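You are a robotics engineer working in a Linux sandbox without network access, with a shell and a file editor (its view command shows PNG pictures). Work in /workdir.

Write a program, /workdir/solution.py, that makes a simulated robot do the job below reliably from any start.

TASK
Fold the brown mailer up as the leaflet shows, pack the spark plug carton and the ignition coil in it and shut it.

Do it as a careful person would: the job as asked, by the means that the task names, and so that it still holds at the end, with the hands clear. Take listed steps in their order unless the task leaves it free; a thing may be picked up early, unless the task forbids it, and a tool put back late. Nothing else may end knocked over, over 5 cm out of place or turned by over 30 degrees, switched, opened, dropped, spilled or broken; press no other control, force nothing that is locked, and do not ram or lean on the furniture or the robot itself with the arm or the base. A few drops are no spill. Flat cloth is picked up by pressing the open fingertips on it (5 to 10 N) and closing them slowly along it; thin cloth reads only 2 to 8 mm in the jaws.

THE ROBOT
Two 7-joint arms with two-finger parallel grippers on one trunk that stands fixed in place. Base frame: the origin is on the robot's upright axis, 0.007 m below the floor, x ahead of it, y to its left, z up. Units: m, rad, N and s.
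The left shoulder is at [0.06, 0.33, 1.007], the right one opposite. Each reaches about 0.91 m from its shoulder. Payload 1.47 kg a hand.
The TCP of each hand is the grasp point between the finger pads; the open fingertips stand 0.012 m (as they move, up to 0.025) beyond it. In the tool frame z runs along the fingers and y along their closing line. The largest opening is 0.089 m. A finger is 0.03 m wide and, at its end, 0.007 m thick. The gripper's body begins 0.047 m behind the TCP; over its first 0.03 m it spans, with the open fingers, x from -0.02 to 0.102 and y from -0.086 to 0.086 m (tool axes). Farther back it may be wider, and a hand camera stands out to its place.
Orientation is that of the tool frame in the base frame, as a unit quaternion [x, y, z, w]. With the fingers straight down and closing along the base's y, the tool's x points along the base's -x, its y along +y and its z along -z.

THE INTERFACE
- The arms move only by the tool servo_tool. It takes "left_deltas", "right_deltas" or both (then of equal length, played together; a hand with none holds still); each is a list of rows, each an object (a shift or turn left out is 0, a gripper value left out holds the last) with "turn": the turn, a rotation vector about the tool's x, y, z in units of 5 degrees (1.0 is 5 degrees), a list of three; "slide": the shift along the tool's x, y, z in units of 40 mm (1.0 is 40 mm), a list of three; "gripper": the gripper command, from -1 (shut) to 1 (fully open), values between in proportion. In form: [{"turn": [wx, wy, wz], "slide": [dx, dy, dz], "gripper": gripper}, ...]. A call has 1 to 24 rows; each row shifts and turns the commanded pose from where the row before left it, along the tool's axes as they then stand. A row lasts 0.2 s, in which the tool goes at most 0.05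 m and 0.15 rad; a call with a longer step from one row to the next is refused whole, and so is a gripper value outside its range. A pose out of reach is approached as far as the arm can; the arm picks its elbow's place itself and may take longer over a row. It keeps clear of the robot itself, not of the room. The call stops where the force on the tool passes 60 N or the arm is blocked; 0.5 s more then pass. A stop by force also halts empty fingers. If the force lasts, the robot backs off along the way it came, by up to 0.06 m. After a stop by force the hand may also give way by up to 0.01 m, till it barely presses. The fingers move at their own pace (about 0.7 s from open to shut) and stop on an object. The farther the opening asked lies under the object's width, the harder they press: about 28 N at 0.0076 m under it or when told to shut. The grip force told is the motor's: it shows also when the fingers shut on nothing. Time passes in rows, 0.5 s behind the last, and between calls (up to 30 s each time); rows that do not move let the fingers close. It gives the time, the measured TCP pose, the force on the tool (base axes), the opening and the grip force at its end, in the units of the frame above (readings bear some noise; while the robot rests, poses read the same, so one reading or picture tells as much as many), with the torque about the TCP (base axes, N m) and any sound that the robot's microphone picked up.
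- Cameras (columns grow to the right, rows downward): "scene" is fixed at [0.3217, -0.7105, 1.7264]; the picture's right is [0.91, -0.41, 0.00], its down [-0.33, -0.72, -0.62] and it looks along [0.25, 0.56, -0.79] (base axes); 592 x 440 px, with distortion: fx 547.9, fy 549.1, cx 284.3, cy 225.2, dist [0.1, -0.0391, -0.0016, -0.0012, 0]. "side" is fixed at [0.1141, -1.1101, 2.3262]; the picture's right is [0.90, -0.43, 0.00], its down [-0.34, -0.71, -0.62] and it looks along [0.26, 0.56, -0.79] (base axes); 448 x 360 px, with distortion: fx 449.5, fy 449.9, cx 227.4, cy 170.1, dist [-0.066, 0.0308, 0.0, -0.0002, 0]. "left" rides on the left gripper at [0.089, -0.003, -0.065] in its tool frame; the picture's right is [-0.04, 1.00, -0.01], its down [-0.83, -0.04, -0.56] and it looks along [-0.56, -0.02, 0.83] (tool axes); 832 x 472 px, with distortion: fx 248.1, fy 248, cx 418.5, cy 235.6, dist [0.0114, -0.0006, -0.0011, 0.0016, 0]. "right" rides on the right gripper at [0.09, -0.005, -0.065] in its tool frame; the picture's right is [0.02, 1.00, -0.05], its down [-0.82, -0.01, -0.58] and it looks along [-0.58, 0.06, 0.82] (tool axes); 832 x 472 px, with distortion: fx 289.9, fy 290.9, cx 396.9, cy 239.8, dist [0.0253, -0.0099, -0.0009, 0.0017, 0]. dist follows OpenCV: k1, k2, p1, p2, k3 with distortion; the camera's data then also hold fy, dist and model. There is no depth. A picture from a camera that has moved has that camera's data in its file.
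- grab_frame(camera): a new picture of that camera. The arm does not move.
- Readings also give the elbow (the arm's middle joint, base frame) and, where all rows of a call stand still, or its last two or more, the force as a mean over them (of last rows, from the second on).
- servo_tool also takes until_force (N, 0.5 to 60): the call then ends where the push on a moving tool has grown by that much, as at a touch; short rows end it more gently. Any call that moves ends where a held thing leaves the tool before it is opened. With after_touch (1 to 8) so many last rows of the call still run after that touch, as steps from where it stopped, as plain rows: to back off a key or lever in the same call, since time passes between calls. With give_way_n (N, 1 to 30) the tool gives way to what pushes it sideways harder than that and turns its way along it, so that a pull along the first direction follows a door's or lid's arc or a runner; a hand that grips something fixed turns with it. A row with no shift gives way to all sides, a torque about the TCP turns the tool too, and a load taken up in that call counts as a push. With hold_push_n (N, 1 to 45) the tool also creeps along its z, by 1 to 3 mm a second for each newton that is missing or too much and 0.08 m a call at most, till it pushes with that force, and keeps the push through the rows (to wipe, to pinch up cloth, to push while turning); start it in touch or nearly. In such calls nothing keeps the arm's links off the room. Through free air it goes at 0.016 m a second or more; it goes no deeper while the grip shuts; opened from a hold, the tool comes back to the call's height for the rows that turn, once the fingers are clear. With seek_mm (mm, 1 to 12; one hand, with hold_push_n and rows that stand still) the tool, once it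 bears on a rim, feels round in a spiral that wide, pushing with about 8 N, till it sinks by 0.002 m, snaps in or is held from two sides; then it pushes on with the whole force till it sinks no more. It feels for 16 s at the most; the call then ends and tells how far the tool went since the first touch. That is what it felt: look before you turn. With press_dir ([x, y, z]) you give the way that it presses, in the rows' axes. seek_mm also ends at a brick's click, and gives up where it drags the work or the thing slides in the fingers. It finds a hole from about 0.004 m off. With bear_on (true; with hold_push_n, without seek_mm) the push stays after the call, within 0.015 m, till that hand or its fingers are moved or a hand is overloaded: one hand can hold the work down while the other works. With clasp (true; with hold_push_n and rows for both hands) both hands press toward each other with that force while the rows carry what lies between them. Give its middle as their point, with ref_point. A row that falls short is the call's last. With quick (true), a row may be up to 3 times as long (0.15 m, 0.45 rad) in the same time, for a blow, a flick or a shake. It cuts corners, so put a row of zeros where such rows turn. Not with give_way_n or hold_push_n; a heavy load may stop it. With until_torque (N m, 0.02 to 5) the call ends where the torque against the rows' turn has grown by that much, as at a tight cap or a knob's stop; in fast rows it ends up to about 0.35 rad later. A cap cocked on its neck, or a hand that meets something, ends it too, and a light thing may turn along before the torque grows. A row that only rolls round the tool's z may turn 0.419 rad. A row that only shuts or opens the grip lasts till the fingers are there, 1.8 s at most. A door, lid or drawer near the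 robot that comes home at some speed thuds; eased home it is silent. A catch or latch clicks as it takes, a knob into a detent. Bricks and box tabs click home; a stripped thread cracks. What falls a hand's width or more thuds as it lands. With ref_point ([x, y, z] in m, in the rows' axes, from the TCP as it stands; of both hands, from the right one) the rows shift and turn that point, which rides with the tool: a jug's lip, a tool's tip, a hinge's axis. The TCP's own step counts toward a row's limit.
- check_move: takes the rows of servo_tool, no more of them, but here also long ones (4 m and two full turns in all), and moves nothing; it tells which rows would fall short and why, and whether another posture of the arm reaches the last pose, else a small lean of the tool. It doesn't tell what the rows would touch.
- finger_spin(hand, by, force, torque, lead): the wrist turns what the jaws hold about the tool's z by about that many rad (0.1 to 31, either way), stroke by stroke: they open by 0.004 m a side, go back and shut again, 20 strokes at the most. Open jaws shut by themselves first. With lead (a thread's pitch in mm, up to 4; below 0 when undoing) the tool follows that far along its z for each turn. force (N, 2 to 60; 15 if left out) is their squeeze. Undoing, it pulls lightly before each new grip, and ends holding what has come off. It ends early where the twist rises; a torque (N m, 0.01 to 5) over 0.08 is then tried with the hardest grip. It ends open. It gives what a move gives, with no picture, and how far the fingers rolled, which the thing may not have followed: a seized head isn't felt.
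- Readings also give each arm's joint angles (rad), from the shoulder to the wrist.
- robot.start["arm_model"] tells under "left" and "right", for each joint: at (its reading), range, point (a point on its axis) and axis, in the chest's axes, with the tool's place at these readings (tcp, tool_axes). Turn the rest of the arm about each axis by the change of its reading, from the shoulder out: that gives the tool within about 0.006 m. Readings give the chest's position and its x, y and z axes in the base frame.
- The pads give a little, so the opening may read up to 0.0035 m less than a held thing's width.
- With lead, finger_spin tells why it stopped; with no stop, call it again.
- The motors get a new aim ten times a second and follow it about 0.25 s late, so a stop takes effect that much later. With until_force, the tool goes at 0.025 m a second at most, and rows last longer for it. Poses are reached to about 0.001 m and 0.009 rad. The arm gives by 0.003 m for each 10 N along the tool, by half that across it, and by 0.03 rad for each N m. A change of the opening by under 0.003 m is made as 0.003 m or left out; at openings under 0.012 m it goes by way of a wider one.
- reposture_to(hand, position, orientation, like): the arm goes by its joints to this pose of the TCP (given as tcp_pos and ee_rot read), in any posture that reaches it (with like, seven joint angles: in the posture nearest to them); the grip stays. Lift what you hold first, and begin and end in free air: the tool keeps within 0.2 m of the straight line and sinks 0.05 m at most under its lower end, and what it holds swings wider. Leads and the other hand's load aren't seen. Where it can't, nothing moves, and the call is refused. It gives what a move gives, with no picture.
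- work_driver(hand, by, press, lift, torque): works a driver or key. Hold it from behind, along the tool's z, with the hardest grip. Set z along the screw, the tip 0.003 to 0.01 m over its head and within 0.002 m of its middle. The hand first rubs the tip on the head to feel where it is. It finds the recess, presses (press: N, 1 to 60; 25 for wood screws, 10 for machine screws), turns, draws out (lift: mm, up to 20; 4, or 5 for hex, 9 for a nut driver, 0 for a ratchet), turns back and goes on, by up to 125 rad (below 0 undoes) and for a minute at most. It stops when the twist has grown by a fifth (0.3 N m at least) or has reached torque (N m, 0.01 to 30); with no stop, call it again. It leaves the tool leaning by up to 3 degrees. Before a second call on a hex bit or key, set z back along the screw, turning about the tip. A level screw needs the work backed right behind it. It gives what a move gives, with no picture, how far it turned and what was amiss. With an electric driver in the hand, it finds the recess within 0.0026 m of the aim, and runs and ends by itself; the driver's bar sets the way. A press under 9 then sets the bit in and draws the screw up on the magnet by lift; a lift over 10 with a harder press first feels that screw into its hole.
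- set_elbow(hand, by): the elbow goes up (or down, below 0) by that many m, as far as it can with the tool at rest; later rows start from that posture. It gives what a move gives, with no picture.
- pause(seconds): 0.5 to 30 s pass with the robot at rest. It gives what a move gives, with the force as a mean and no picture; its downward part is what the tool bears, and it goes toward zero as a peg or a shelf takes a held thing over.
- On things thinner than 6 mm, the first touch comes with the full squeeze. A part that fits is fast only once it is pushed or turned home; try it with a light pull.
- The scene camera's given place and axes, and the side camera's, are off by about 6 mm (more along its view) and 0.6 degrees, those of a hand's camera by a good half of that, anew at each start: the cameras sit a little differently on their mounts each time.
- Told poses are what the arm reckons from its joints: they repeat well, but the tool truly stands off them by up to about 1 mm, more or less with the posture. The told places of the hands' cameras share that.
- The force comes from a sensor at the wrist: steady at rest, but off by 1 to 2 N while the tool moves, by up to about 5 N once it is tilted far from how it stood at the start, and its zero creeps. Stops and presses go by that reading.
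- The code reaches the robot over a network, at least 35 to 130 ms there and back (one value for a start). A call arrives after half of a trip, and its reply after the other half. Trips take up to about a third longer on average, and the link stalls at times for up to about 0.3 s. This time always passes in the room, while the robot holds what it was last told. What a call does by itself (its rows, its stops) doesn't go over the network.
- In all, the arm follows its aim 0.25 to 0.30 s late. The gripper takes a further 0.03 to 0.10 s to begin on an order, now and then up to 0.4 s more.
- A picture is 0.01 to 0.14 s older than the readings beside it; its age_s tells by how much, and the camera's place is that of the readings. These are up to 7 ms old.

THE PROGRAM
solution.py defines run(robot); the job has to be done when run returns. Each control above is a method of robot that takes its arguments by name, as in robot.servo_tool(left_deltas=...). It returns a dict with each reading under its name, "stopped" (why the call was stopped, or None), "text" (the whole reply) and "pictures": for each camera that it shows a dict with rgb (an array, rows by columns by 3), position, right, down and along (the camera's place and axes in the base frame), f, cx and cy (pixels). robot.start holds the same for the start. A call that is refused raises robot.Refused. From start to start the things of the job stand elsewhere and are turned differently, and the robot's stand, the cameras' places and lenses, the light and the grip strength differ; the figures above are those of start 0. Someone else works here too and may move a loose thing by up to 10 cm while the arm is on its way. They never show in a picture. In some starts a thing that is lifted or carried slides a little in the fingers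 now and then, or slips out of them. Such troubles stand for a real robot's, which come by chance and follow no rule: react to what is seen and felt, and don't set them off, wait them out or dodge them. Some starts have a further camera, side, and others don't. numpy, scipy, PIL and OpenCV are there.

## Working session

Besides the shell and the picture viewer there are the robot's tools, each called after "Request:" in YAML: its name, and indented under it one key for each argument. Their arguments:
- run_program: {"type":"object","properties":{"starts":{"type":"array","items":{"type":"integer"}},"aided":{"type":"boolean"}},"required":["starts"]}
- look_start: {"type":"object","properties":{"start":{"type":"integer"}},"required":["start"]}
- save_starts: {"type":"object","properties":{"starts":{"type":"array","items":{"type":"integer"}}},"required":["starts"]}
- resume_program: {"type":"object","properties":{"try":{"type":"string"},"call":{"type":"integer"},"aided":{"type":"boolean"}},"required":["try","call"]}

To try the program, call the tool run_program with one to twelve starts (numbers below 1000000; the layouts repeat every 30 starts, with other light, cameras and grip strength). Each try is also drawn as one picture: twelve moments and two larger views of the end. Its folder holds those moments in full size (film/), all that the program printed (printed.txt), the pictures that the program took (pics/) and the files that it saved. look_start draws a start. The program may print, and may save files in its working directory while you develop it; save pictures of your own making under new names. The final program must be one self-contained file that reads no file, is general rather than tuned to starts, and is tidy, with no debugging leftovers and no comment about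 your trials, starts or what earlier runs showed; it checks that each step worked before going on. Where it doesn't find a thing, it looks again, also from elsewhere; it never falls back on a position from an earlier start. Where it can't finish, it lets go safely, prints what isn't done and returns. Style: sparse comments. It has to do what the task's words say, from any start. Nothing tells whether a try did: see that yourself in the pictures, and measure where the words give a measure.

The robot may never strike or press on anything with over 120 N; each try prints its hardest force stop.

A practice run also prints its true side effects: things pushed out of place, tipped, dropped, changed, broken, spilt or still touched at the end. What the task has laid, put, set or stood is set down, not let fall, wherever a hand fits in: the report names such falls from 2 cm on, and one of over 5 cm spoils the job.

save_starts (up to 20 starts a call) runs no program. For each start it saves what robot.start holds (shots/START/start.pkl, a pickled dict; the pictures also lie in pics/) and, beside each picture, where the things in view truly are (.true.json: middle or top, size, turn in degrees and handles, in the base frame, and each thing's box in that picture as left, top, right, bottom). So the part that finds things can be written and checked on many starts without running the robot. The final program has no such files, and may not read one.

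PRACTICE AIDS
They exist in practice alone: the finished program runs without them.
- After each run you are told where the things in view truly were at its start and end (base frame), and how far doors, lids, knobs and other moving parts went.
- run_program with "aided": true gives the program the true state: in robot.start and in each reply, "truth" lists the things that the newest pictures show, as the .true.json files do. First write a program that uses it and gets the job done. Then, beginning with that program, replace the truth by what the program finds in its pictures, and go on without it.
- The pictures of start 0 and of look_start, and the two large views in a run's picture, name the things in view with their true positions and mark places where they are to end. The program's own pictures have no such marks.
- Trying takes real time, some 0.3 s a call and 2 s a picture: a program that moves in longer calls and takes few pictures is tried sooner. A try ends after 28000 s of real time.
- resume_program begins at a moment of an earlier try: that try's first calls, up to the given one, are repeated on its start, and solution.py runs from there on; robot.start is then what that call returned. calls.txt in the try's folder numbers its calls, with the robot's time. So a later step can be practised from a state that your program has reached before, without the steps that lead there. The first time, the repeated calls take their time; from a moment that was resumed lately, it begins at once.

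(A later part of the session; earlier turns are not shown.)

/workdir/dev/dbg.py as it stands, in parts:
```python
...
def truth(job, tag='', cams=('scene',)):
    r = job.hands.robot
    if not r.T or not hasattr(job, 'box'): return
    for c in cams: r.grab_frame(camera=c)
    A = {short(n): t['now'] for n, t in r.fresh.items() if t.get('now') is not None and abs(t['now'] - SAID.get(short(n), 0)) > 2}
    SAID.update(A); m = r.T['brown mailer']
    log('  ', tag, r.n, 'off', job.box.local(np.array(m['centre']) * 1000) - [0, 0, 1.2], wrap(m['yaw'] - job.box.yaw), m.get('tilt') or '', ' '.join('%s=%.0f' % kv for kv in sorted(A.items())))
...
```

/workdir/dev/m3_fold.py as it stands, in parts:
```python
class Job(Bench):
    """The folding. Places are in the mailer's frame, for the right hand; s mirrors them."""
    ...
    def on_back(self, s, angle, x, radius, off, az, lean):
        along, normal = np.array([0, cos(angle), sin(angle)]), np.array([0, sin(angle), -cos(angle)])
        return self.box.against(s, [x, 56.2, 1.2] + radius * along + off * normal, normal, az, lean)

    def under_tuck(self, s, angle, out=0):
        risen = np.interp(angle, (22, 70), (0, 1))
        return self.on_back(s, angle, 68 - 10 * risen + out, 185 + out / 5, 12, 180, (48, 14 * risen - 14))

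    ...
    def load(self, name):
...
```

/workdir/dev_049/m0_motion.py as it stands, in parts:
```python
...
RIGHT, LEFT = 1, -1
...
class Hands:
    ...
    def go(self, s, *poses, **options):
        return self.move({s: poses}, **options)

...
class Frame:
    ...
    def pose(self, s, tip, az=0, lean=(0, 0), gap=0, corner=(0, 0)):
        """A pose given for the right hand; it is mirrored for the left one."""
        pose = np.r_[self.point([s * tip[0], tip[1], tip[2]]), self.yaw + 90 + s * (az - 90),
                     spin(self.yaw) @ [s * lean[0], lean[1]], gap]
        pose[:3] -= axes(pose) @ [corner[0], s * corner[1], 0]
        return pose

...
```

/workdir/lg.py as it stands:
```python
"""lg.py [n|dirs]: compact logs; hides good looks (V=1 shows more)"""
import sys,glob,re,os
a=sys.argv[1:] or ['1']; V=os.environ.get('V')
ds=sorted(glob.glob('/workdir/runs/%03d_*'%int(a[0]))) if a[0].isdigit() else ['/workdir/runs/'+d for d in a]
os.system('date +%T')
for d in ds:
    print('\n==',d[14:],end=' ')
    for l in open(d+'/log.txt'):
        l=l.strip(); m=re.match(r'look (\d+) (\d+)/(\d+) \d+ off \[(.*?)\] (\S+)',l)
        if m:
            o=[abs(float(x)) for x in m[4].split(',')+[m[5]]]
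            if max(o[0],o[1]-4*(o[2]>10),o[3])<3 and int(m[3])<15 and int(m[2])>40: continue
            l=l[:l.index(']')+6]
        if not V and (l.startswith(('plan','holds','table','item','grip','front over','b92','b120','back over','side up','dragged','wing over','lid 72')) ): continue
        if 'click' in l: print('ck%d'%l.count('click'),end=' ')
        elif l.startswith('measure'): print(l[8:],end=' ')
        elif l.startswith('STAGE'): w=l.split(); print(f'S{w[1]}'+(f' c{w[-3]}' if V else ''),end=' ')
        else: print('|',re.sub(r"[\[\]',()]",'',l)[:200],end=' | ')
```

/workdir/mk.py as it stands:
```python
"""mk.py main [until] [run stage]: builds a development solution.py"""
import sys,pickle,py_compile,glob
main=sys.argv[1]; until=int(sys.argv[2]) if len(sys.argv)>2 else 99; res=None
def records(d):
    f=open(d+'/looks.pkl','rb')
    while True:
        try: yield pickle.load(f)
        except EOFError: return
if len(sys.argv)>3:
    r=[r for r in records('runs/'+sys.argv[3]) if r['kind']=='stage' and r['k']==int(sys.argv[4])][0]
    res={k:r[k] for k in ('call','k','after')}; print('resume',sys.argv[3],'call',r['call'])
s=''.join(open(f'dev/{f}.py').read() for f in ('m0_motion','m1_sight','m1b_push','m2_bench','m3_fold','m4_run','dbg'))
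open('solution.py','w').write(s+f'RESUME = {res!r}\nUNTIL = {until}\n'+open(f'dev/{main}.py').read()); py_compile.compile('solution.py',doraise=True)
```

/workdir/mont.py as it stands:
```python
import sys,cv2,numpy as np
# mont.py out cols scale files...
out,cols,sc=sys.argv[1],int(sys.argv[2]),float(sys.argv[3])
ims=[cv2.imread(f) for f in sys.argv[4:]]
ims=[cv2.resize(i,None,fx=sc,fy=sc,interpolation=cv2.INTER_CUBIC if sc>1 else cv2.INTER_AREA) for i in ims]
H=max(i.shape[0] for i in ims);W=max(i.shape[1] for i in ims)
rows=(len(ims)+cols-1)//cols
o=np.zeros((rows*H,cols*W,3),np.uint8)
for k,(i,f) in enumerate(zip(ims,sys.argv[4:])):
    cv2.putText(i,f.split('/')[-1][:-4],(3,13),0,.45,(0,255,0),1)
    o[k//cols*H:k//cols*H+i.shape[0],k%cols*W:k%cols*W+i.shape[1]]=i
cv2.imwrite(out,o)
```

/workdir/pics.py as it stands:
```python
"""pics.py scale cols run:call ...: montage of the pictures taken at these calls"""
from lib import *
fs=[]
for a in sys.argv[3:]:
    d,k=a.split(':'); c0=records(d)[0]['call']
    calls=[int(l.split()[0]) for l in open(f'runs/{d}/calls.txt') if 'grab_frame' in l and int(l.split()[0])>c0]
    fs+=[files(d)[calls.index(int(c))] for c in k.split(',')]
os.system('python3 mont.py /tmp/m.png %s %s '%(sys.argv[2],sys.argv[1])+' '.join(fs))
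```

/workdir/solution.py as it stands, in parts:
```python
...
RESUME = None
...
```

```bash
cd /workdir && for d in runs/051_* runs/050_*; do echo "== $d $(grep -o 'measure tf.*' $d/log.txt | tail -1) $(grep 'lid 72' $d/log.txt | cut -c1-80) $(grep 'wing over' $d/log.txt | sed 's/.*\] //' | tr '\n' ' ')"; grep -E "tip -?4[0-9].[0-9] 6[0-9].[0-9] 20[0-9]|tip -?4[0-9].[0-9] 6[0-9].[0-9] 19[0-9]" -A2 $d/trace.txt | cut -c1-100; done; python3 pics.py 0.8 2 051_start74:534,535,539,540,552,553
```

```text
== runs/051_start31 measure tf 40/39    lid 72 516 off [-1.2, 1.8, -0.3] -0.3  l=71 tf=104 1.4  l=-4 rlw=150 -1.1  l=-4 llw=152 
512 870.2 r tip 48.5 62.9 201.6 | err 1.0 -0.2 1.6 0 0 0 | F 2.3 -0.6 2.1 | w 44.8 | q 0.3 0.5 0.1 1
513 875.8 r tip 46.8 -14.4 104.1 | err -1.1 -0.5 4.2 0 -0 -0 | F -0.7 -2.0 6.3 | w 44.5 | q 0.3 0.3 
514 877.9 r tip 46.4 -28.6 77.9 | err -1.5 -1.9 2.2 0 -0 -0 | F -0.5 -0.7 3.2 | w 47.2 | q 0.3 0.2 0
== runs/051_start43 measure tf 43/42    lid 72 511 off [-1.0, -0.1, 0.0] 0.5  l=70 tf=107 1.0  l=-5 rlw=151 -0.2  l=-4 llw=152 
507 834.5 r tip 48.0 63.4 200.3 | err 0.5 0.3 0.3 0 0 -0 | F -0.4 0.4 -0.4 | w 44.0 | q 0.1 0.4 0.1 
508 840.5 r tip 48.2 -16.1 101.0 | err 0.3 -2.1 1.1 0 0 0 | F 0.2 -2.3 2.2 | w 45.6 | q 0.1 0.2 0.2 
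509 842.4 r tip 48.1 -26.9 78.4 | err 0.2 -0.2 2.8 0 -0 -0 | F -0.6 -0.5 2.7 | w 46.4 | q 0.1 0.2 0.
== runs/051_start58   
== runs/051_start62 measure tf 39/40    lid 72 502 off [2.0, -0.7, 0.2] -0.2  l=70 tf=109 1.8  l=-5 rlw=152 -0.4  l=-5 llw=156 
498 795.2 l tip -48.0 62.5 203.2 | err -0.5 -0.5 3.2 -0 0 0 | F 0.1 0.3 2.5 | w 44.0 | q 0.2 0.3 0.1
499 801.1 l tip -47.6 -11.4 103.4 | err 0.3 0.8 -0.1 -0 -1 -0 | F 1.9 0.9 2.6 | w 42.3 | q 0.2 0.2 0
500 802.7 l tip -47.5 -27.1 76.3 | err 0.4 -0.4 0.7 -0 -1 0 | F 1.7 -0.2 4.9 | w 47.6 | q 0.2 0.1 0.
== runs/051_start63 measure tf 41/42    lid 72 581 off [-3.1, 0.6, -0.1] -0.1  l=70 tf=106 -0.1  l=-5 rlw=158 -0.0  l=-5 rlw=163 -1.3  l=-5 llw=151 
577 958.6 r tip 48.2 63.0 200.7 | err 0.7 -0.1 0.7 -0 -0 -0 | F -0.5 -0.2 0.1 | w 43.9 | q 0.2 0.4 0
578 964.1 r tip 48.8 -15.6 100.7 | err 0.9 -1.7 0.8 -0 0 -0 | F 0.3 -3.5 3.3 | w 44.3 | q 0.2 0.3 0.
579 966.0 r tip 48.8 -26.4 78.3 | err 0.9 0.4 2.6 0 -1 -0 | F 0.4 -1.9 4.2 | w 46.8 | q 0.2 0.2 0.2 
== runs/051_start65 measure tf 39/40    lid 72 523 off [-2.8, -0.2, -0.6] 0.3  l=69 tf=109 1.1  l=-5 rlw=153 -1.4  l=-4 llw=153 
519 855.9 r tip 48.2 64.0 199.6 | err 0.7 0.9 -0.5 -0 -0 0 | F -0.5 -0.4 0.7 | w 44.4 | q 0.1 0.3 0.
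520 861.8 r tip 49.1 -12.8 101.6 | err 1.2 1.1 1.7 -0 -0 0 | F -0.3 -0.1 3.8 | w 45.1 | q 0.1 0.2 0.
521 863.2 r tip 48.9 -26.2 77.2 | err 1.0 0.5 1.6 0 -0 0 | F -1.1 0.1 3.5 | w 48.0 | q 0.1 0.2 0.2 2
== runs/051_start74 measure tf 39/40    lid 72 540 off [1.2, 0.9, 0.4] 0.1  l=72 tf=-66 0.9  l=-4 rlw=154 -1.2  l=-4 llw=150 
536 910.6 r tip 47.9 64.0 202.7 | err 0.4 0.9 2.6 -0 -0 -0 | F 1.9 -0.2 1.8 | w 44.4 | q 0.3 0.5 0.1
537 916.0 r tip 48.0 -9.3 111.1 | err 0.1 2.9 7.7 -0 -0 0 | F 0.7 4.2 12.5 | w 42.9 | q 0.3 0.3 0.1 
538 918.3 r tip 48.1 -27.4 75.1 | err 0.2 -0.6 -0.6 -0 -0 0 | F 1.4 1.1 2.9 | w 46.6 | q 0.4 0.3 0.2
== runs/051_start76 measure tf 41/42    lid 72 523 off [-0.9, -0.8, 0.2] -0.0  l=70 tf=108 -0.1  l=-5 rlw=159 -0.6  l=-4 llw=152 
519 868.7 r tip 47.9 63.1 200.5 | err 0.4 0.1 0.5 0 -0 0 | F 0.7 0.2 0.7 | w 44.0 | q 0.1 0.3 0.1 1.
520 874.2 r tip 49.1 -13.8 102.6 | err 1.2 0.1 2.7 0 -0 0 | F 0.9 -1.9 5.8 | w 44.4 | q 0.1 0.1 0.2 
521 876.2 r tip 49.2 -27.4 76.6 | err 1.3 -0.6 0.9 0 -0 0 | F -0.1 -0.8 2.7 | w 47.6 | q 0.2 0.1 0.2
== runs/051_start80 measure tf 40/42    lid 72 747 off [-0.6, 0.6, 0.5] 0.0  l=69 tf=108 1.1  l=-5 rlw=153 -1.2  l=-4 llw=154 
743 1154.5 r tip 48.8 64.0 201.5 | err 1.3 0.9 1.5 0 -0 -0 | F -0.8 -0.5 1.6 | w 44.5 | q 0.1 0.3 0.
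744 1159.9 r tip 48.4 -14.3 103.7 | err 0.5 -0.3 3.8 0 -0 -0 | F -1.4 -2.6 7.1 | w 44.5 | q 0.1 0.2 
745 1161.8 r tip 48.1 -27.1 78.5 | err 0.2 -0.3 2.9 -0 -0 -0 | F -1.9 -1.9 5.4 | w 46.4 | q 0.1 0.1 
== runs/050_start30 measure tf 42/42    lid 72 501 off [0.3, -0.5, 0.0] -0.1  l=69 tf=111 0.5  l=-5 rlw=155 -0.8  l=-4 llw=155 
497 808.7 r tip 48.6 63.7 201.0 | err 1.1 0.6 1.0 -0 -0 0 | F -0.1 -0.6 0.8 | w 44.4 | q 0.2 0.4 0.1
498 814.7 r tip 49.2 -13.0 102.8 | err 1.3 0.9 2.8 -0 -0 0 | F -0.0 -0.4 4.4 | w 44.4 | q 0.2 0.2 0.
499 816.6 r tip 49.6 -26.6 77.7 | err 1.7 0.2 2.0 -0 -0 -0 | F 0.1 -0.9 4.2 | w 46.1 | q 0.2 0.2 0.2
== runs/050_start31 measure tf 37/38    lid 72 488 off [0.3, 8.2, -0.1] 2.6  l=62 tf=97 0.8  l=-4 rlw=148 -0.1  l=-5 llw=152 
484 844.1 r tip 48.5 63.3 201.1 | err 1.0 0.2 1.1 0 -0 0 | F 3.1 -0.9 2.6 | w 44.5 | q 0.3 0.5 0.1 1
485 850.1 r tip 45.8 -16.3 102.3 | err -2.1 -2.4 2.3 0 0 -0 | F -1.0 -2.9 3.6 | w 47.2 | q 0.3 0.3 0
486 852.4 r tip 46.4 -27.8 78.3 | err -1.5 -1.0 2.7 0 -0 -0 | F -0.5 -0.2 4.2 | w 49.1 | q 0.3 0.3 0
== runs/050_start34 measure tf 41/42    lid 72 482 off [-3.6, -0.4, -0.5] 0.2  l=74 tf=104 -0.4  l=-5 rlw=157 -0.6  l=-4 llw=157 
478 808.7 r tip 46.6 62.3 202.9 | err -0.9 -0.8 2.9 0 -0 -0 | F -0.5 -0.4 0.4 | w 43.9 | q 0.0 0.3 0
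479 814.3 r tip 47.2 -12.7 104.3 | err -0.7 -0.5 0.9 0 -1 0 | F -1.6 -2.1 6.1 | w 43.2 | q 0.0 0.1 0
480 816.4 r tip 47.5 -28.0 75.3 | err -0.4 -1.3 -0.4 0 -0 1 | F -1.7 -3.1 3.0 | w 46.8 | q 0.1 0.1 0
== runs/050_start40 measure tf 40/41    lid 72 471 off [-1.4, -0.1, 0.2] -0.2  l=71 tf=103 1.1  l=-5 rlw=153 -1.0  l=-4 llw=155 
467 764.2 r tip 47.6 62.4 200.9 | err 0.1 -0.7 0.9 0 0 -0 | F 0.3 -0.1 0.4 | w 44.0 | q 0.0 0.3 0.1 
468 769.7 r tip 47.8 -16.6 100.6 | err -0.1 -2.7 0.7 0 0 -0 | F 0.8 -3.1 3.0 | w 44.0 | q 0.0 0.1 0.
469 771.4 r tip 47.5 -27.7 78.0 | err -0.4 -0.9 2.3 -0 -0 -0 | F 1.1 -1.4 4.1 | w 47.4 | q 0.1 0.1 0
== runs/050_start43   
== runs/050_start51 measure tf 40/41    lid 72 465 off [1.8, 0.7, -0.1] 0.2  l=69 tf=106 1.0  l=-5 rlw=154 -1.3  l=-4 llw=151 
461 746.2 r tip 47.4 63.6 201.2 | err -0.2 0.5 1.2 0 -0 0 | F -0.5 -0.6 -1.1 | w 43.6 | q 0.4 0.4 0.
462 751.6 r tip 47.8 -14.8 102.8 | err -0.1 -0.8 2.9 0 -0 -0 | F -0.8 -2.4 3.3 | w 44.5 | q 0.4 0.3 
463 753.6 r tip 47.6 -27.9 77.9 | err -0.3 -1.1 2.3 0 -0 -0 | F -1.1 -1.3 2.6 | w 46.8 | q 0.4 0.2 0
== runs/050_start52 measure tf 39/42    lid 72 528 off [-0.1, -0.6, 0.1] 0.3  l=67 tf=112 0.2  l=-5 rlw=154 -0.8  l=-4 llw=153 
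524 863.8 r tip 48.5 63.5 201.0 | err 1.0 0.4 1.0 -0 -0 -0 | F 0.2 -0.2 -0.2 | w 44.0 | q 0.1 0.3 0.
525 869.2 r tip 48.5 -13.7 102.6 | err 0.6 0.2 2.7 -0 -0 0 | F 0.4 -1.4 4.1 | w 44.4 | q 0.0 0.1 0.1
526 871.1 r tip 48.9 -25.6 78.1 | err 1.0 1.1 2.5 0 -1 -0 | F 1.0 0.7 2.7 | w 47.2 | q 0.1 0.1 0.2 2
== runs/050_start58 measure tf 40/41    lid 72 566 off [-1.6, 1.9, -0.4] 0.4  l=69 tf=104 0.8  l=-4 rlw=154 -0.5  l=-4 llw=157 
562 896.5 r tip 47.2 62.4 199.8 | err -0.3 -0.7 -0.2 0 0 0 | F -0.1 0.3 0.2 | w 43.5 | q 0.3 0.2 0.2
563 902.5 r tip 48.7 -15.5 100.5 | err 0.8 -1.6 0.6 0 0 0 | F 0.0 -1.8 2.3 | w 45.6 | q 0.3 0.1 0.2 
564 904.4 r tip 48.7 -26.3 78.7 | err 0.8 0.4 3.0 0 -0 0 | F 0.8 -0.7 4.4 | w 46.9 | q 0.3 0.1 0.3 2
```

View /tmp/m.png

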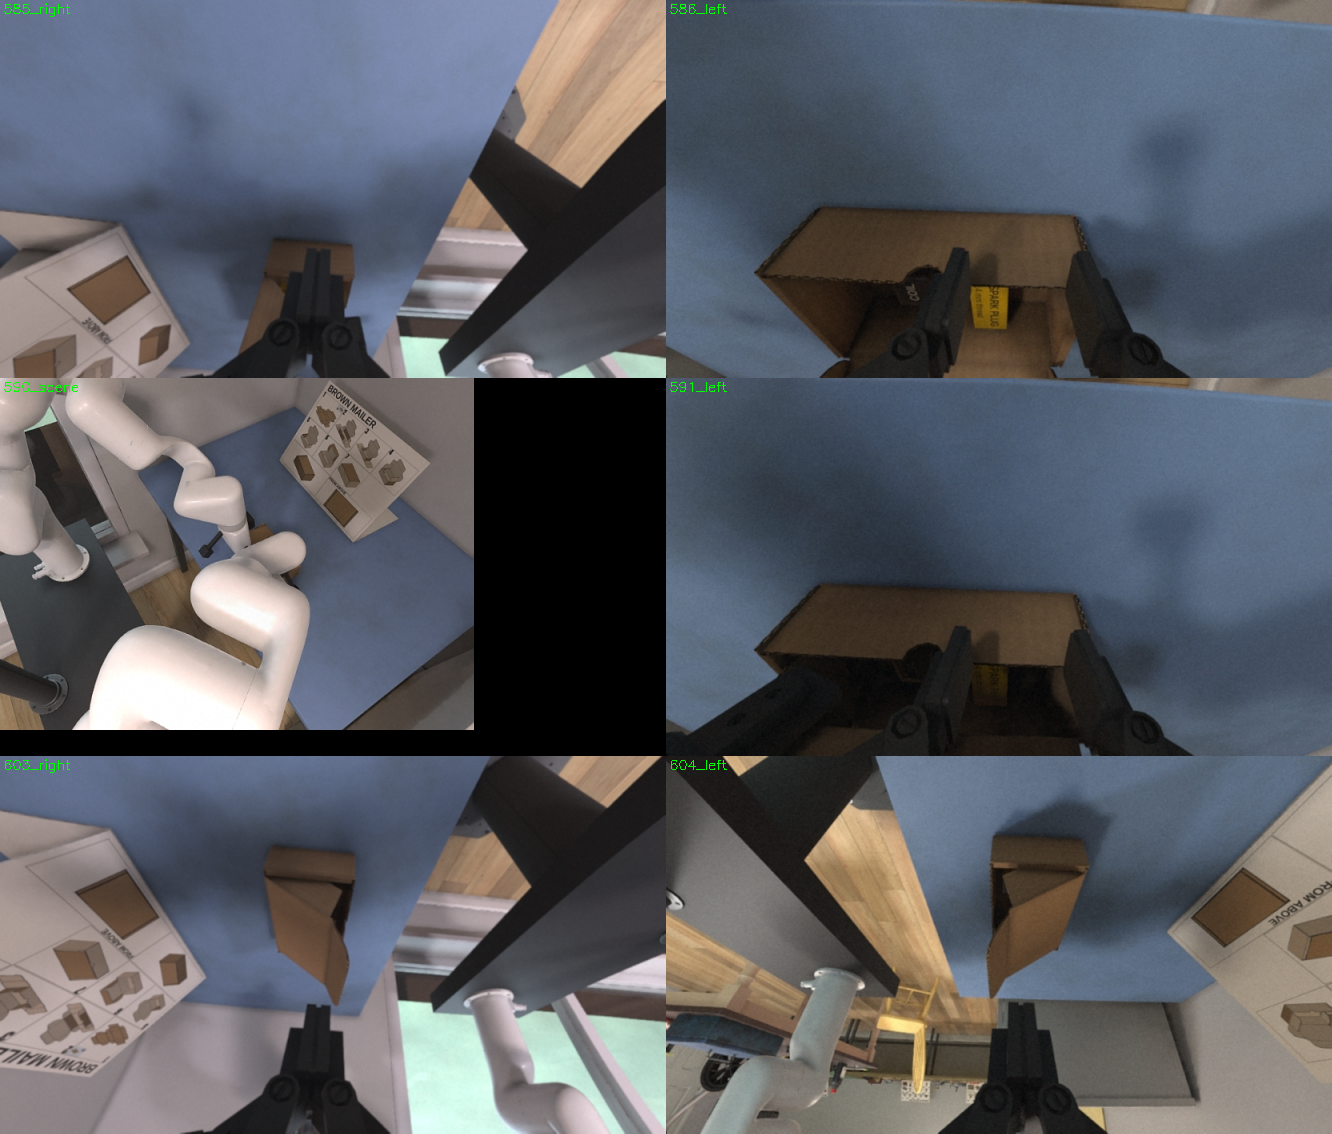

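```bash
cd /workdir && V=1 python3 lg.py 051_start58 | sed 's/.*S2 c/S2 c/' | head -c 1500; echo; awk '$1>=158 && $1<=190' runs/051_start58/trace.txt | cut -c1-150; for d in runs/051_* runs/050_*; do echo "$d $(grep -E 'b92|b120|back over' $d/log.txt | head -3| sed 's/.*\] //' | tr '\n' '|')"; done
```

```text
11:54:02

S2 c128 | front over 143 off -0.9 2.8 -0.4 1.2  fw=151 lfe=-39 rfe=-39 | fw 86/90 S3 c150 | b92 164 off -3.1 -1.9 -0.4 -2.6  bw=79 l=13 | | b120 177 off -1.0 -0.2 10.6 0.4 5 l=8 lbe=-3 low=3 | | back over 181 off -2.8 13.8 -0.4 3.4  bw=154 fw=76 l=4 lbe=-42 low=-0 rbe=-42 | | LOOKFAIL 190 | | FAILED 190 the mailer is not seen where it should be | | failed 191 off -3.8 12.8 -0.4 3.4  l=20 lbe=-18 rbe=-18 | S3' c193 bw 105 bw 100 | look 75 237/30 205 off 0.1 0.3 -0.4 0.1  | | FAILED 205 the mailer has moved | | failed 206 off 0.1 0.3 -0.4 0.1 | S3'' c217 bw 100/91 bw 96 | look 75 231/23 229 off 0.4 -0.1 -0.4 -0.0 | | FAILED 229 the mailer has moved | | failed 230 off 0.4 -0.1 -0.4 -0.0 | S3''' c241 bw 95/91 bw 91 | FAILED 253 the mailer has moved | | failed 254 off 0.1 -0.2 -0.4 0.4 | S3'''' c265 bw 92/91 bw 91 | FAILED 277 the mailer has moved | | failed 278 off 0.0 -0.7 -0.4 -0.0 | 
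158 245.0 l tip -30.8 15.1 5.5 | err 0.2 0.9 -0.6 0 -1 0 | F -1.7 -4.0 27.6 | w 0.0 | q 0.4 0.1 0.4 2.6 0.5 0.2 2.0 | el 0.28  
161 248.1 r tip 125.1 249.8 42.3 | err 0.1 0.1 -0.1 -0 0 0 | F 0.1 0.1 0.1 | w 0.0 | q 0.3 0.5 -0.2 2.1 1.4 0.9 -2.6 | el -0.28  
162 253.3 r tip 59.4 70.6 186.9 | err 1.4 2.1 0.2 -0 -0 -0 | F 2.0 4.2 -1.8 | w 0.0 | q 0.4 -0.2 -0.1 2.5 1.1 0.9 -2.0 | el -0.34  
165 255.3 r tip 66.4 225.7 79.2 | err 0.5 0.2 -0.1 -0 0 -0 | F 0.1 -0.4 0.0 | w 0.0 | q 0.4 0.4 -0.2 2.1 1.4 0.8 -2.5 | el -0.28  
166 256.9 l tip -35.2 14.0 137.3 | err -3.3 -2.6 -4.9 0 0 -0 | F 0.3 -0.1 0.1 | w 0.0 | q 0.4 -0.3 0.4 2.6 0.4 0.7 2.1 | el 0.33  
167 258.5 l tip -171.5 -4.5 88.5 | err -0.2 -0.5 0.6 0 0 -0 | F 0.6 0.1 0.6 | w 63.9 | q 0.3 -0.5 0.2 2.9 0.4 0.7 1.8 | el 0.35  
170 259.8 l tip -171.8 -4.4 13.3 | err -0.5 -0.4 0.4 0 0 -0 | F 0.1 -0.4 -0.2 | w 63.9 | q 0.4 -0.2 0.1 2.9 0.6 0.4 1.6 | el 0.32  
171 261.5 l tip -171.3 -3.8 5.5 | err 0.0 0.2 10.6 0 -0 -0 | F -0.6 -0.6 3.2 | w 64.3 | q 0.4 -0.2 0.1 2.9 0.6 0.3 1.5 | el 0.32 STOP 
172 263.2 l tip -171.2 -3.6 4.5 | err 0.1 0.2 -1.0 -0 0 -0 | F 1.4 -3.7 28.5 | w 68.0 | q 0.4 -0.1 0.1 2.9 0.6 0.3 1.5 | el 0.32  
175 267.2 r tip 56.7 -16.5 173.8 | err -1.3 0.5 1.2 -0 -0 -0 | F 1.0 0.4 0.3 | w 0.0 | q 0.5 -0.6 -0.0 2.9 1.1 0.8 -1.9 | el -0.39  
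178 271.4 r tip 38.1 31.7 42.2 | err -1.9 0.0 1.8 -0 1 -0 | F 1.0 -2.1 4.7 | w 0.0 | q 0.1 0.2 0.7 2.4 -0.0 0.7 0.8 | el -0.29  
179 272.7 r tip 38.2 28.2 37.4 | err -1.8 3.0 17.2 -0 1 -0 | F 12.5 -7.1 40.3 | w 0.0 | q 0.1 0.2 0.7 2.4 -0.1 0.7 0.8 | el -0.29  
182 286.3 r tip 60.3 124.7 49.7 | err 0.3 -0.3 -0.3 -0 0 -0 | F -0.0 -0.1 0.1 | w 0.0 | q -0.1 0.2 0.7 2.4 0.2 0.5 0.3 | el -0.31  
183 289.6 r tip 239.0 -10.4 151.0 | err -1.0 -0.4 1.0 -0 0 -0 | F 0.1 -0.0 0.0 | w 0.0 | q -0.3 -0.8 0.4 2.8 0.5 1.2 -0.2 | el -0.26  
184 290.5 l tip -172.9 -7.5 56.3 | err -1.0 -4.0 -84.7 0 -0 0 | F 0.6 -0.5 0.0 | w 63.6 | q 0.3 -0.4 0.2 2.9 0.5 0.6 1.7 | el 0.34 STOP 
185 291.7 l tip -172.7 -4.4 140.5 | err -0.8 -0.8 -0.5 0 -0 -0 | F 0.5 -0.2 0.3 | w 63.6 | q 0.3 -0.6 0.2 2.8 0.4 0.9 1.8 | el 0.36  
186 294.6 r tip 239.9 -9.2 150.2 | err -0.1 0.8 0.2 0 -0 0 | F -0.1 -0.1 0.2 | w 0.0 | q 0.2 -0.7 0.0 2.8 0.2 1.0 1.7 | el -0.36  R
187 296.0 l tip -240.1 -10.2 150.3 | err -0.1 -0.2 0.3 0 -0 0 | F 0.6 -0.4 0.1 | w 0.0 | q 0.1 -0.8 0.0 2.8 0.2 1.1 1.7 | el 0.35  
188 298.3 r tip 145.3 -24.8 254.6 | err 0.3 0.2 -0.4 -0 -0 -0 | F 0.2 -0.0 0.1 | w 0.0 | q 0.3 -0.8 -0.0 2.7 0.5 1.2 1.7 | el -0.39  
188 298.3 l tip -145.1 -25.2 255.4 | err -0.1 -0.2 0.4 0 -0 -0 | F 0.5 -0.3 0.6 | w 0.0 | q 0.3 -0.9 0.0 2.7 0.5 1.2 1.7 | el 0.39  
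runs/051_start31 -1.0  bw=81 l=11|0.4 5 l=8 lwt=2|0.4  bw=155 l=-2 lbe=-47 lwt=-0 rbe=-47|
runs/051_start43 -1.8  bw=80 l=12|0.6 4 l=8|0.6  bw=154 l=-0 lbe=-44 rbe=-44|
runs/051_start58 -2.6  bw=79 l=13|0.4 5 l=8 lbe=-3 low=3|3.4  bw=154 fw=76 l=4 lbe=-42 low=-0 rbe=-42|
runs/051_start62 -2.0  bw=81 l=11|0.1 5 l=8|0.1  bw=152 l=2 lbe=-36 rbe=-36|
runs/051_start63 -2.1  bw=80 l=12|0.3 4 l=8|0.3  bw=153 l=1 lbe=-40 rbe=-40|
runs/051_start65 -1.2  bw=81 l=11|0.4 4 l=8|0.4  bw=151 l=2 lbe=-29 rbe=-29|
runs/051_start74 -1.9  bw=81 l=12|-0.2 5 l=8|2.8  bw=158 fw=84 l=-6 lbe=-58 rbe=-58|
runs/051_start76 -1.9  bw=79 l=13|-0.4 4 l=8|1.6  bw=158 fw=78 l=-2 lbe=-57 rbe=-57|
runs/051_start80 -1.5  bw=81 l=11|0.5 4 l=8|0.5  bw=153 l=2 lbe=-38 rbe=-38|
runs/050_start30 -1.7  bw=80 l=12|0.0 4 l=8|0.0  bw=150 l=2 lbe=-28 rbe=-28|
runs/050_start31 -1.7  bw=81 l=11|0.5 5 l=8 lwt=2|0.5  bw=154 l=0 lbe=-44 lwt=-0 rbe=-44|
runs/050_start34 -2.3  bw=79 l=13|-0.7 4 l=8|0.3  bw=155 l=-2 lbe=-49 rbe=-49|
runs/050_start40 -2.2  bw=80 l=13|0.2 4 l=8|0.2  bw=154 l=-0 lbe=-44 rbe=-44|
runs/050_start43 
runs/050_start51 -1.7  bw=80 l=12|-0.1 4 l=8|-0.1  bw=152 l=2 lbe=-36 rbe=-36|
runs/050_start52 -1.3  bw=79 l=13|0.1 4 l=8|0.1  bw=152 l=2 lbe=-33 rbe=-33|
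runs/050_start58 -2.8  bw=80 l=12|0.3 4 l=8|1.3  bw=153 l=2 lbe=-38 rbe=-38|
```

```bash
cd /workdir && for d in runs/051_* runs/050_*; do n=$(grep 'back over' $d/log.txt | head -1 | awk '{print $3}'); [ -z "$n" ] && continue; echo "$d $(grep 'back over' $d/log.txt | head -1 | cut -c13-100) | $(grep -A3 'back over' $d/log.txt | grep -E 'look|measure' | head -2 | sed 's/.*\] //' | tr '\n' ' ')"; awk -v n=$n '$1==n-3||$1==n-2' $d/trace.txt | cut -c1-90; done
```

```text
runs/051_start31  187 off [1.1, 1.0, -0.3] 0.4  bw=155 l=-2 lbe=-47 lwt=-0 rbe=-47 | -0.3  lbe=-22 rbe=-22    measure bw 92 
184 298.3 r tip 40.2 32.9 40.3 | err 0.2 1.3 -0.1 -0 -0 0 | F -0.4 1.5 0.4 | w 0.0 | q 0.3
185 299.6 r tip 39.7 27.8 32.3 | err -0.3 2.6 12.1 0 0 0 | F 6.2 -5.3 25.4 | w 0.0 | q 0.3
runs/051_start43  220 off [-0.9, 2.2, 0.0] 0.6  bw=154 l=-0 lbe=-44 rbe=-44 | -0.1  lbe=-20 rbe=-20    measure bw 93 
217 337.8 r tip 39.5 32.3 41.2 | err -0.5 0.6 0.8 0 0 -0 | F 0.2 0.4 1.9 | w 0.0 | q 0.3 0
218 339.1 r tip 39.3 30.4 32.5 | err -0.7 5.3 12.4 0 -0 -0 | F 2.2 -0.5 18.8 | w 0.0 | q 0
runs/051_start58  181 off [-2.8, 13.8, -0.4] 3.4  bw=154 fw=76 l=4 lbe=-42 low=-0 rbe=-42 | 
178 271.4 r tip 38.1 31.7 42.2 | err -1.9 0.0 1.8 -0 1 -0 | F 1.0 -2.1 4.7 | w 0.0 | q 0.1
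179 272.7 r tip 38.2 28.2 37.4 | err -1.8 3.0 17.2 -0 1 -0 | F 12.5 -7.1 40.3 | w 0.0 | q 
runs/051_start62  197 off [0.8, 1.4, 0.2] 0.1  bw=152 l=2 lbe=-36 rbe=-36 | -0.5  lbe=-16 rbe=-16    measure bw 90 
194 291.3 r tip 41.2 31.2 41.6 | err 1.2 -0.5 1.2 -0 0 -0 | F 0.0 0.4 2.1 | w 0.0 | q 0.6 
195 292.5 r tip 40.3 28.7 30.7 | err 0.3 3.5 10.5 0 -0 -1 | F 1.7 1.1 13.3 | w 0.0 | q 0.6
runs/051_start63  232 off [0.2, -0.1, -0.1] 0.3  bw=153 l=1 lbe=-40 rbe=-40 | -0.1  lbe=-18 rbe=-18    measure bw 91 
229 353.8 r tip 39.4 32.7 42.0 | err -0.6 1.0 1.6 0 0 -0 | F -0.7 0.9 2.0 | w 0.0 | q 0.4 
230 355.0 r tip 39.1 27.8 32.4 | err -0.9 2.7 12.2 0 0 -0 | F 3.7 -3.3 20.0 | w 0.0 | q 0.
runs/051_start65  195 off [-0.1, -0.4, -0.6] 0.4  bw=151 l=2 lbe=-29 rbe=-29 | 0.4  lbe=-12 rbe=-12    measure bw 89 
192 311.9 r tip 40.4 32.9 41.6 | err 0.4 1.2 1.3 -0 0 -0 | F -0.5 0.4 1.7 | w 0.0 | q 0.2 
193 313.1 r tip 40.6 28.6 34.4 | err 0.6 3.4 14.2 -0 0 -0 | F 3.3 -3.3 22.2 | w 0.0 | q 0.
runs/051_start74  243 off [-5.3, 10.7, 0.4] 2.8  bw=158 fw=84 l=-6 lbe=-58 rbe=-58 | 0.0  l=0 lbe=-31 rbe=-31    measure bw 95 
240 387.0 r tip 39.8 33.3 42.8 | err -0.2 1.6 2.4 -0 0 0 | F 0.4 0.6 3.9 | w 0.0 | q 0.6 0
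241 388.2 r tip 39.6 30.1 33.4 | err -0.4 5.0 13.2 0 0 -0 | F 4.5 -1.3 20.8 | w 0.0 | q 0.
runs/051_start76  194 off [-5.3, 8.4, 0.2] 1.6  bw=158 fw=78 l=-2 lbe=-57 rbe=-57 | -0.3  l=1 lbe=-28 rbe=-28    measure bw 94 
191 315.0 r tip 40.2 33.1 41.9 | err 0.2 1.4 1.6 -0 0 -0 | F 0.1 0.1 4.4 | w 0.0 | q 0.4 0
192 316.2 r tip 39.5 31.2 33.8 | err -0.5 6.1 13.6 -0 -0 -0 | F 3.2 -1.4 22.0 | w 0.0 | q 
runs/051_start80  403 off [-0.4, 1.6, 0.5] 0.5  bw=153 l=2 lbe=-38 rbe=-38 | -0.2  lbe=-16 rbe=-16    measure bw 91 
400 603.8 r tip 41.8 32.3 39.9 | err 1.8 0.6 -0.4 -0 -0 0 | F 0.2 1.3 3.2 | w 0.0 | q 0.2 
401 605.0 r tip 40.8 29.2 33.4 | err 0.8 4.0 13.2 -0 -1 0 | F 3.5 -2.4 24.0 | w 0.0 | q 0.
runs/050_start30  170 off [-0.9, 0.2, 0.0] 0.0  bw=150 l=2 lbe=-28 rbe=-28 | 0.2  lbe=-10 rbe=-10    measure bw 90 
167 258.5 r tip 40.6 32.2 41.5 | err 0.6 0.5 1.1 0 1 -0 | F 0.4 0.9 1.5 | w 0.0 | q 0.4 0.
168 259.7 r tip 40.4 27.9 34.1 | err 0.4 2.7 13.9 0 1 -0 | F 3.8 -4.1 21.8 | w 0.0 | q 0.4
runs/050_start31  210 off [-0.7, 3.4, -0.1] 0.5  bw=154 l=0 lbe=-44 lwt=-0 rbe=-44 | 0.5  lbe=-20 rbe=-20    measure bw 92 
207 341.0 r tip 40.0 33.1 41.8 | err -0.0 1.4 1.4 0 0 -0 | F -0.2 1.5 1.0 | w 0.0 | q 0.3 
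208 342.3 r tip 38.8 29.6 33.3 | err -1.2 4.4 13.1 0 0 -0 | F 4.7 -0.7 22.7 | w 0.0 | q 0.
runs/050_start34  185 off [-2.0, -1.3, -0.5] 0.3  bw=155 l=-2 lbe=-49 rbe=-49 | 0.4  l=0 lbe=-23 rbe=-23    measure bw 92 
182 290.7 r tip 39.4 33.8 41.5 | err -0.6 2.1 1.2 -1 -0 0 | F 0.2 0.6 1.5 | w 0.0 | q 0.1 
183 292.0 r tip 38.9 26.8 32.7 | err -1.1 1.6 12.6 -0 0 -0 | F 2.4 -4.2 22.5 | w 0.0 | q 0
runs/050_start40  181 off [0.8, 0.3, 0.2] 0.2  bw=154 l=-0 lbe=-44 rbe=-44 | -0.3  lbe=-20 rbe=-20    measure bw 91 
178 274.7 r tip 40.2 32.9 40.0 | err 0.2 1.3 -0.4 -0 -0 -0 | F 0.6 0.1 2.1 | w 0.0 | q 0.1
179 275.9 r tip 39.7 28.4 32.5 | err -0.3 3.2 12.3 -0 -0 -0 | F 4.5 -4.8 22.4 | w 0.0 | q 
runs/050_start51  170 off [0.8, 0.7, -0.1] -0.1  bw=152 l=2 lbe=-36 rbe=-36 | 0.1  lbe=-16 rbe=-16    measure bw 90 
167 246.8 r tip 40.1 32.9 41.4 | err 0.1 1.2 1.1 -0 -0 -0 | F -0.1 0.9 1.2 | w 0.0 | q 0.3
168 248.0 r tip 39.6 27.5 32.8 | err -0.4 2.4 12.6 -0 0 -0 | F 7.6 -3.7 25.2 | w 0.0 | q 0
runs/050_start52  232 off [0.2, -0.6, 0.1] 0.1  bw=152 l=2 lbe=-33 rbe=-33 | 0.2  lbe=-14 rbe=-14    measure bw 90 
229 361.1 r tip 40.3 32.5 40.8 | err 0.3 0.8 0.4 -0 0 -0 | F 0.2 0.6 2.0 | w 0.0 | q 0.2 0
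230 362.4 r tip 40.1 27.9 33.4 | err 0.1 2.8 13.2 -0 0 -0 | F 4.0 -4.8 23.8 | w 0.0 | q 0.
runs/050_start58  220 off [-1.8, 3.5, -0.4] 1.3  bw=153 l=2 lbe=-38 rbe=-38 | 0.4  lbe=-16 rbe=-16    measure bw 91 
217 331.9 r tip 41.1 33.1 40.9 | err 1.1 1.4 0.6 -0 -0 0 | F 0.2 0.1 2.9 | w 0.0 | q -0.0 
218 333.1 r tip 39.5 31.3 32.5 | err -0.5 6.2 12.3 -0 -0 0 | F 7.8 -0.3 29.0 | w 0.0 | q 0
```

```bash
cd /workdir && cat > dev/x_exp.py <<'E'
def run(robot):
    RESUME['call'] = 177
    self = job = Job(robot); hands = job.hands; s = RIGHT
    hands.pose[s] = self.under_tuck(s, 120)
    W = [hands.pose[s], self.on_back(s, 135, 50, 150, 2, 180, (35, 0)), self.on_back(s, 135, 40, 100, 1, 90, (5, 5)), self.on_back(s, 135, 40, 45, 1, 90, (0, 5))]
    for a, b in zip(W, W[1:]):
        for t in (.25, .5, .75, 1):
            hands.go(s, a + (b - a) * t); truth(self, 't%.2f' % t, ('scene',))
E
python3 - <<'E'
import pickle
f=open('/workdir/runs/051_start58/looks.pkl','rb')
try:
    while True:
        r=pickle.load(f)
        if r['kind']=='look' and 170<r['call']<177: print(r['call'],{k:round(float(r['after']['mailer'][k]),1) for k in ('x','y','yaw')})
        if r['kind']=='stage' and r['k']==3: print('stage',r['call'],{k:round(float(r['after']['mailer'][k]),1) for k in ('x','y','yaw')})
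except EOFError: pass
L=pickle.load(open('/workdir/layouts.pkl','rb')); print(type(L)); k=list(L)[0] if isinstance(L,dict) else 0; print(str(L[k])[:400])
E
cat lib.py t_kin.py; awk '$1>=210 && $1<=219' runs/050_start58/trace.txt | cut -c1-150
```

```text
stage 150 {'x': 320.5, 'y': 0.6, 'yaw': -86.7}
174 {'x': 317.2, 'y': 1.0, 'yaw': -89.4}
stage 193 {'x': 317.2, 'y': 1.0, 'yaw': -89.4}
stage 217 {'x': 353.7, 'y': -44.9, 'yaw': -96.1}
stage 241 {'x': 379.2, 'y': -93.7, 'yaw': -107.0}
stage 265 {'x': 393.2, 'y': -145.0, 'yaw': -118.4}
<class 'dict'>
{'table': ([404.74428487761, -42.734864651077494, 746.8], -87.66269397735596, np.float64(1021.9042358398438), np.float64(720.9302978515625)), 'T': {'brown mailer': {'name': 'brown mailer', 'centre': [0.604, -0.085, 0.748], 'size': [0.179, 0.112, 0.002], 'yaw': -70.0, 'tilt': 0, 'foot_top_z': [0.747, 0.749], 'box': [228, 203, 350, 282]}, 'spark plug carton': {'name': 'spark plug carton', 'centre': 
import json,glob,os,time,sys
for f in ('m0_motion','m1_sight','m1b_push'):
    if os.path.exists(f'/workdir/dev/{f}.py'): exec(compile(open(f'/workdir/dev/{f}.py').read(),f,'exec'))
def pic(f):
    c=json.load(open(f[:-4]+'.json')); c['rgb']=cv2.imread(f)[...,::-1].copy(); return c
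def draw(shapes,v,scale=1):
    im=v.picture['rgb'][...,::-1].copy(); im[np.isnan(v.bare),0]=160; im=cv2.resize(im,None,fx=scale,fy=scale)
    for m in shapes:
        for p in m.silhouette(v)[2]: cv2.circle(im,tuple(np.int32((p+.5)*scale).tolist()),1,(0,0,255),-1)
        for p in m.edges(v,3)[2]: cv2.circle(im,tuple(np.int32((p+.5)*scale).tolist()),1,(0,255,0),-1)
    return im
def sheet(f,ims,cols):
    h,w=max(i.shape[0] for i in ims),max(i.shape[1] for i in ims)
    ims=[np.pad(i,((0,h-i.shape[0]),(0,w-i.shape[1]),(0,0))) for i in ims]
    while len(ims)%cols: ims.append(ims[0]*0)
    cv2.imwrite(f,np.vstack([np.hstack(ims[i:i+cols]) for i in range(0,len(ims),cols)]))
np.set_printoptions(precision=1,suppress=True,linewidth=170)
import pickle
def records(d):
    f=open(f'/workdir/runs/{d}/looks.pkl','rb'); out=[]
    while True:
        try: out.append(pickle.load(f))
        except EOFError: return out
def files(d):
    no=lambda f:int(os.path.basename(f).split('_')[0]); fs=sorted(glob.glob(f'/workdir/runs/{d}/pics/*.png'),key=no)
    return [f for f in fs if no(f)>0][-sum(1 for l in open(f'/workdir/runs/{d}/calls.txt') if 'grab_frame' in l and int(l.split()[0])>records(d)[0]['call']):]
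def views_at(d,r,mounts=None):
    st=r['after']; fs=files(d)[r['pics']-2:r['pics']]
    return [View(pic(f),np.array((mounts or st['mounts'])[s]),st['tints'][s],np.array(st['hands'])) for f,s in zip(fs,NAME)]
def mailer_of(st):
    m=Mailer(); m.update(st['mailer']); return m
import sys,pickle,numpy as np
src=''.join(open(f'/workdir/dev/{f}.py').read() for f in ('m0_motion','m1_sight','m1b_push','m2_bench','m3_fold')).replace('raise Trouble(','(')
exec(src)
def log(*a):pass
trace=truth=log
L=pickle.load(open('layouts.pkl','rb'))
class Fake:
    Refused=ZeroDivisionError
    def __init__(s,n):
        s.start=s.r={k:v for k,v in pickle.load(open(f'shots/{n}/start.pkl','rb')).items() if k!='pictures'}
        s.arm={h:Arm(s.r['arm_model'][NAME[h]],s.r['chest position']) for h in NAME}
        s.q={h:np.array(s.r[NAME[h]+'_joint angles']) for h in NAME}
        s.cmd={h:list(s.arm[h].forward(s.q[h])[:2]) for h in NAME}
        s.F=Frame(*L[n]['table'][:2]); s.reset(); s.r.update(stopped=None,text='heard: click, click'); s.pts={}; s.t=0
        for h in NAME: s.note(h)
    def reset(s): s.m=dict(el=-1e3,wl=-1e3,wr=-1e3,j6=-9,j7=0,err=0,hh=-1e3,dq=0)
    def note(s,h,err=0,dq=0,j6=True):
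        p,R,pts,ax=s.arm[h].forward(s.q[h]); n=NAME[h]; m=s.m
        s.r[n+'_tcp_pos']=p; s.r[n+'_ee_rot']=Rotation.from_matrix(R).as_quat(); s.r[n+'_joint angles']=s.q[h].copy(); s.r[n+'_elbow']=pts[3]
        up=lambda k,v: m.__setitem__(k,max(m[k],v))
        body=np.vstack([pts[5]*1000,p*1000+np.array([[0,0,-271],[0,0,-180],[0,0,-110],[89,0,-75]])@R.T]); rad=np.array([70,50,45,50,25])
        s.pts[h]=body
        if len(s.pts)==2: up('hh',-(np.linalg.norm(s.pts[1][:,None]-s.pts[-1],axis=-1)-rad-rad[:,None]).min())
        if h==LEFT: e=s.F.local(pts[3]*1000+80*ax[3]); up('el',-e[0]+45-25*(e[1]<-220))
        up('wl' if h==LEFT else 'wr',(h*s.F.local(body)[:,0]+rad).max())
        if j6: up('j6',-abs(s.q[h][5]))
        up('j7',abs(s.q[h][6])); up('err',err); up('dq',dq)
    def solve(s,h,q,fix=False):
        goal,Rg=s.cmd[h]
        for _ in range(12):
            p,tool,pts,ax=s.arm[h].forward(q)
            e=np.r_[goal-p,.3*cv2.Rodrigues(Rg@tool.T)[0].ravel()]
            if np.linalg.norm(e)<2e-4: break
            J=np.vstack([np.cross(ax,p-pts).T,.3*ax.T])
            q=np.clip(q+J.T@np.linalg.solve(J@J.T+1e-4*np.eye(6),e),*s.arm[h].range.T)
        return q,np.linalg.norm(e)*1000
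    def servo_tool(s,left_deltas=None,right_deltas=None,**o):
        D={h:d for h,d in ((LEFT,left_deltas),(RIGHT,right_deltas)) if d}
        for i in range(max(map(len,D.values()))):
            s.t+=.2
            for h,d in D.items():
                p,R=s.cmd[h]; s.cmd[h]=[p+R@np.array(d[i]['slide'])*.04,R@turn(np.array(d[i]['turn'])*5)]
                if 'gripper' in d[i]: s.r[NAME[h]+'_width']=(d[i]['gripper']+1)*.0444
                q0=s.q[h]; s.q[h],e=s.solve(h,q0); s.note(h,e,abs(s.q[h]-q0).max())
        if VERB: 
            for h in D: print('   ',NAME[h][0],np.round(s.q[h],2),np.round(s.F.local(s.cmd[h][0]*1000)),round(s.m['el']))
        s.t+=.6; return s.r
    def reposture_to(s,hand,position,orientation,like):
        h=RIGHT if hand=='right' else LEFT; s.cmd[h]=[np.array(position),Rotation.from_quat(orientation).as_matrix()]
        q,e=s.solve(h,np.array(like))
        for s.q[h] in np.linspace(s.q[h],q,6)[1:]: s.note(h,e,0,False)
        if VERB: print('  R',NAME[h][0],np.round(s.q[h],2),round(s.m['el']))
        s.t+=3; return s.r
    def pause(s,seconds): s.t+=seconds; return s.r
VERB=False
Job.holds=lambda s,n:s.packed.update({n:1}) or True; Job.look=lambda s,*a:0; Job.expect=lambda s,*a:s.inspect(); Job.place_blank=lambda s:s.stand_back(); Job.views=lambda s:[]
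Item.fit=lambda *a,**k:0; Item.agreement=lambda *a:(99,0)
def run(n,only=None,verb=None):
    global VERB
    f=Fake(n); j=Job(f); T=L[n]['T']; st=L[n]['table']
    t=j.table=Table.__new__(Table); t.frame=Frame(*st[:2]); t.length,t.depth=st[2:]; t.room=np.float32(np.maximum(450-t.inside(t.GRID)[1],0))
    j.mailer.update(zip(('x','y','yaw'),j.work_place(True)),z=st[0][2]); j.box=j.mailer.frame()
    j.items={k:Item(x=v['centre'][0]*1000,y=v['centre'][1]*1000,z=st[0][2],yaw=v['yaw'],**SIZES[k]) for k in SIZES for nm,v in T.items() if nm.endswith(k)}
    out={}
    for k,(name,stage) in enumerate(j.stages()):
        f.reset(); VERB=k==verb
        if k==0: j.tour(); j.mind_wall()
        elif 'pack' in name and name.split()[-1] not in j.items: continue
        else: stage(0)
        for key,v in f.m.items(): out.setdefault(key,{})[k]=v
    lim=dict(el=485,wl=497,wr=750,j6=1,j7=2.95,err=1,hh=-5,dq=.85)
    print(n,'t%d'%f.t,' | '.join(key+' '+' '.join(('%d:%.0f' if abs(v)>4 else '%d:%.2f')%(k,v) for k,v in out[key].items() if v>lim[key]) for key in lim if max(out[key].values())>lim[key]),flush=True)
if __name__=='__main__':
    import os
    if os.environ.get('X'): exec(os.environ['X'])
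    for a in sys.argv[1:]:
        run(int(a.split(':')[0]),verb=int(a.split(':')[1]) if ':' in a else None)
210 322.8 l tip -170.9 -3.9 5.6 | err 0.4 0.1 10.6 0 -0 0 | F 0.0 -0.5 1.9 | w 63.9 | q 0.4 -0.1 0.1 2.9 0.6 0.3 1.5 | el 0.32 STOP 
211 324.4 l tip -171.0 -3.9 4.6 | err -0.1 -0.0 -1.0 -0 0 -0 | F 4.2 -4.3 26.3 | w 67.7 | q 0.4 -0.1 0.1 2.9 0.6 0.3 1.5 | el 0.31  
214 327.6 r tip 58.7 -16.7 172.0 | err 0.7 0.3 -0.5 0 -0 -0 | F 0.5 0.9 0.1 | w 0.0 | q 0.4 -0.6 0.0 2.8 1.2 0.8 -1.9 | el -0.38  
217 331.9 r tip 41.1 33.1 40.9 | err 1.1 1.4 0.6 -0 -0 0 | F 0.2 0.1 2.9 | w 0.0 | q -0.0 0.2 0.7 2.4 -0.1 0.7 0.8 | el -0.30  
218 333.1 r tip 39.5 31.3 32.5 | err -0.5 6.2 12.3 -0 -0 0 | F 7.8 -0.3 29.0 | w 0.0 | q 0.0 0.2 0.7 2.4 -0.1 0.7 0.8 | el -0.29  
```

```bash
cd /workdir && sed -i "s/hands.pose\[s\] = self.under_tuck(s, 120)/self.mailer.update(x=317.2, y=1., yaw=-89.4); self.box = self.mailer.frame(); hands.pose[s] = self.under_tuck(s, 120)/" dev/x_exp.py && python3 mk.py x_exp 99 051_start58 3 && python3 - <<'E'
import pickle
L=pickle.load(open('/workdir/layouts.pkl','rb'))
print(' '.join('%d:(%d,%d,%d)'%(k,v['table'][0][0],v['table'][0][1],v['table'][1]+90) for k,v in L.items()))
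E
```

```text
resume 051_start58 call 150
0:(404,-42,2) 1:(320,24,2) 2:(434,79,7) 3:(410,-25,4) 4:(448,-110,-5) 5:(456,-59,-1) 6:(431,43,4) 7:(489,-21,-4) 8:(440,-46,-6) 9:(397,81,3) 10:(448,-106,-6) 11:(439,-61,-3) 12:(425,-76,-3) 13:(468,-61,0) 14:(380,52,-1) 15:(449,-57,-1) 16:(454,-55,-5) 17:(433,31,-2) 18:(487,32,-4) 19:(423,21,-6) 20:(446,-68,-1) 21:(283,59,-1) 22:(456,-116,-5) 23:(402,235,39) 24:(447,28,4) 25:(382,68,-1) 26:(458,26,3) 27:(396,55,0) 28:(227,32,0) 29:(447,-29,2)
```

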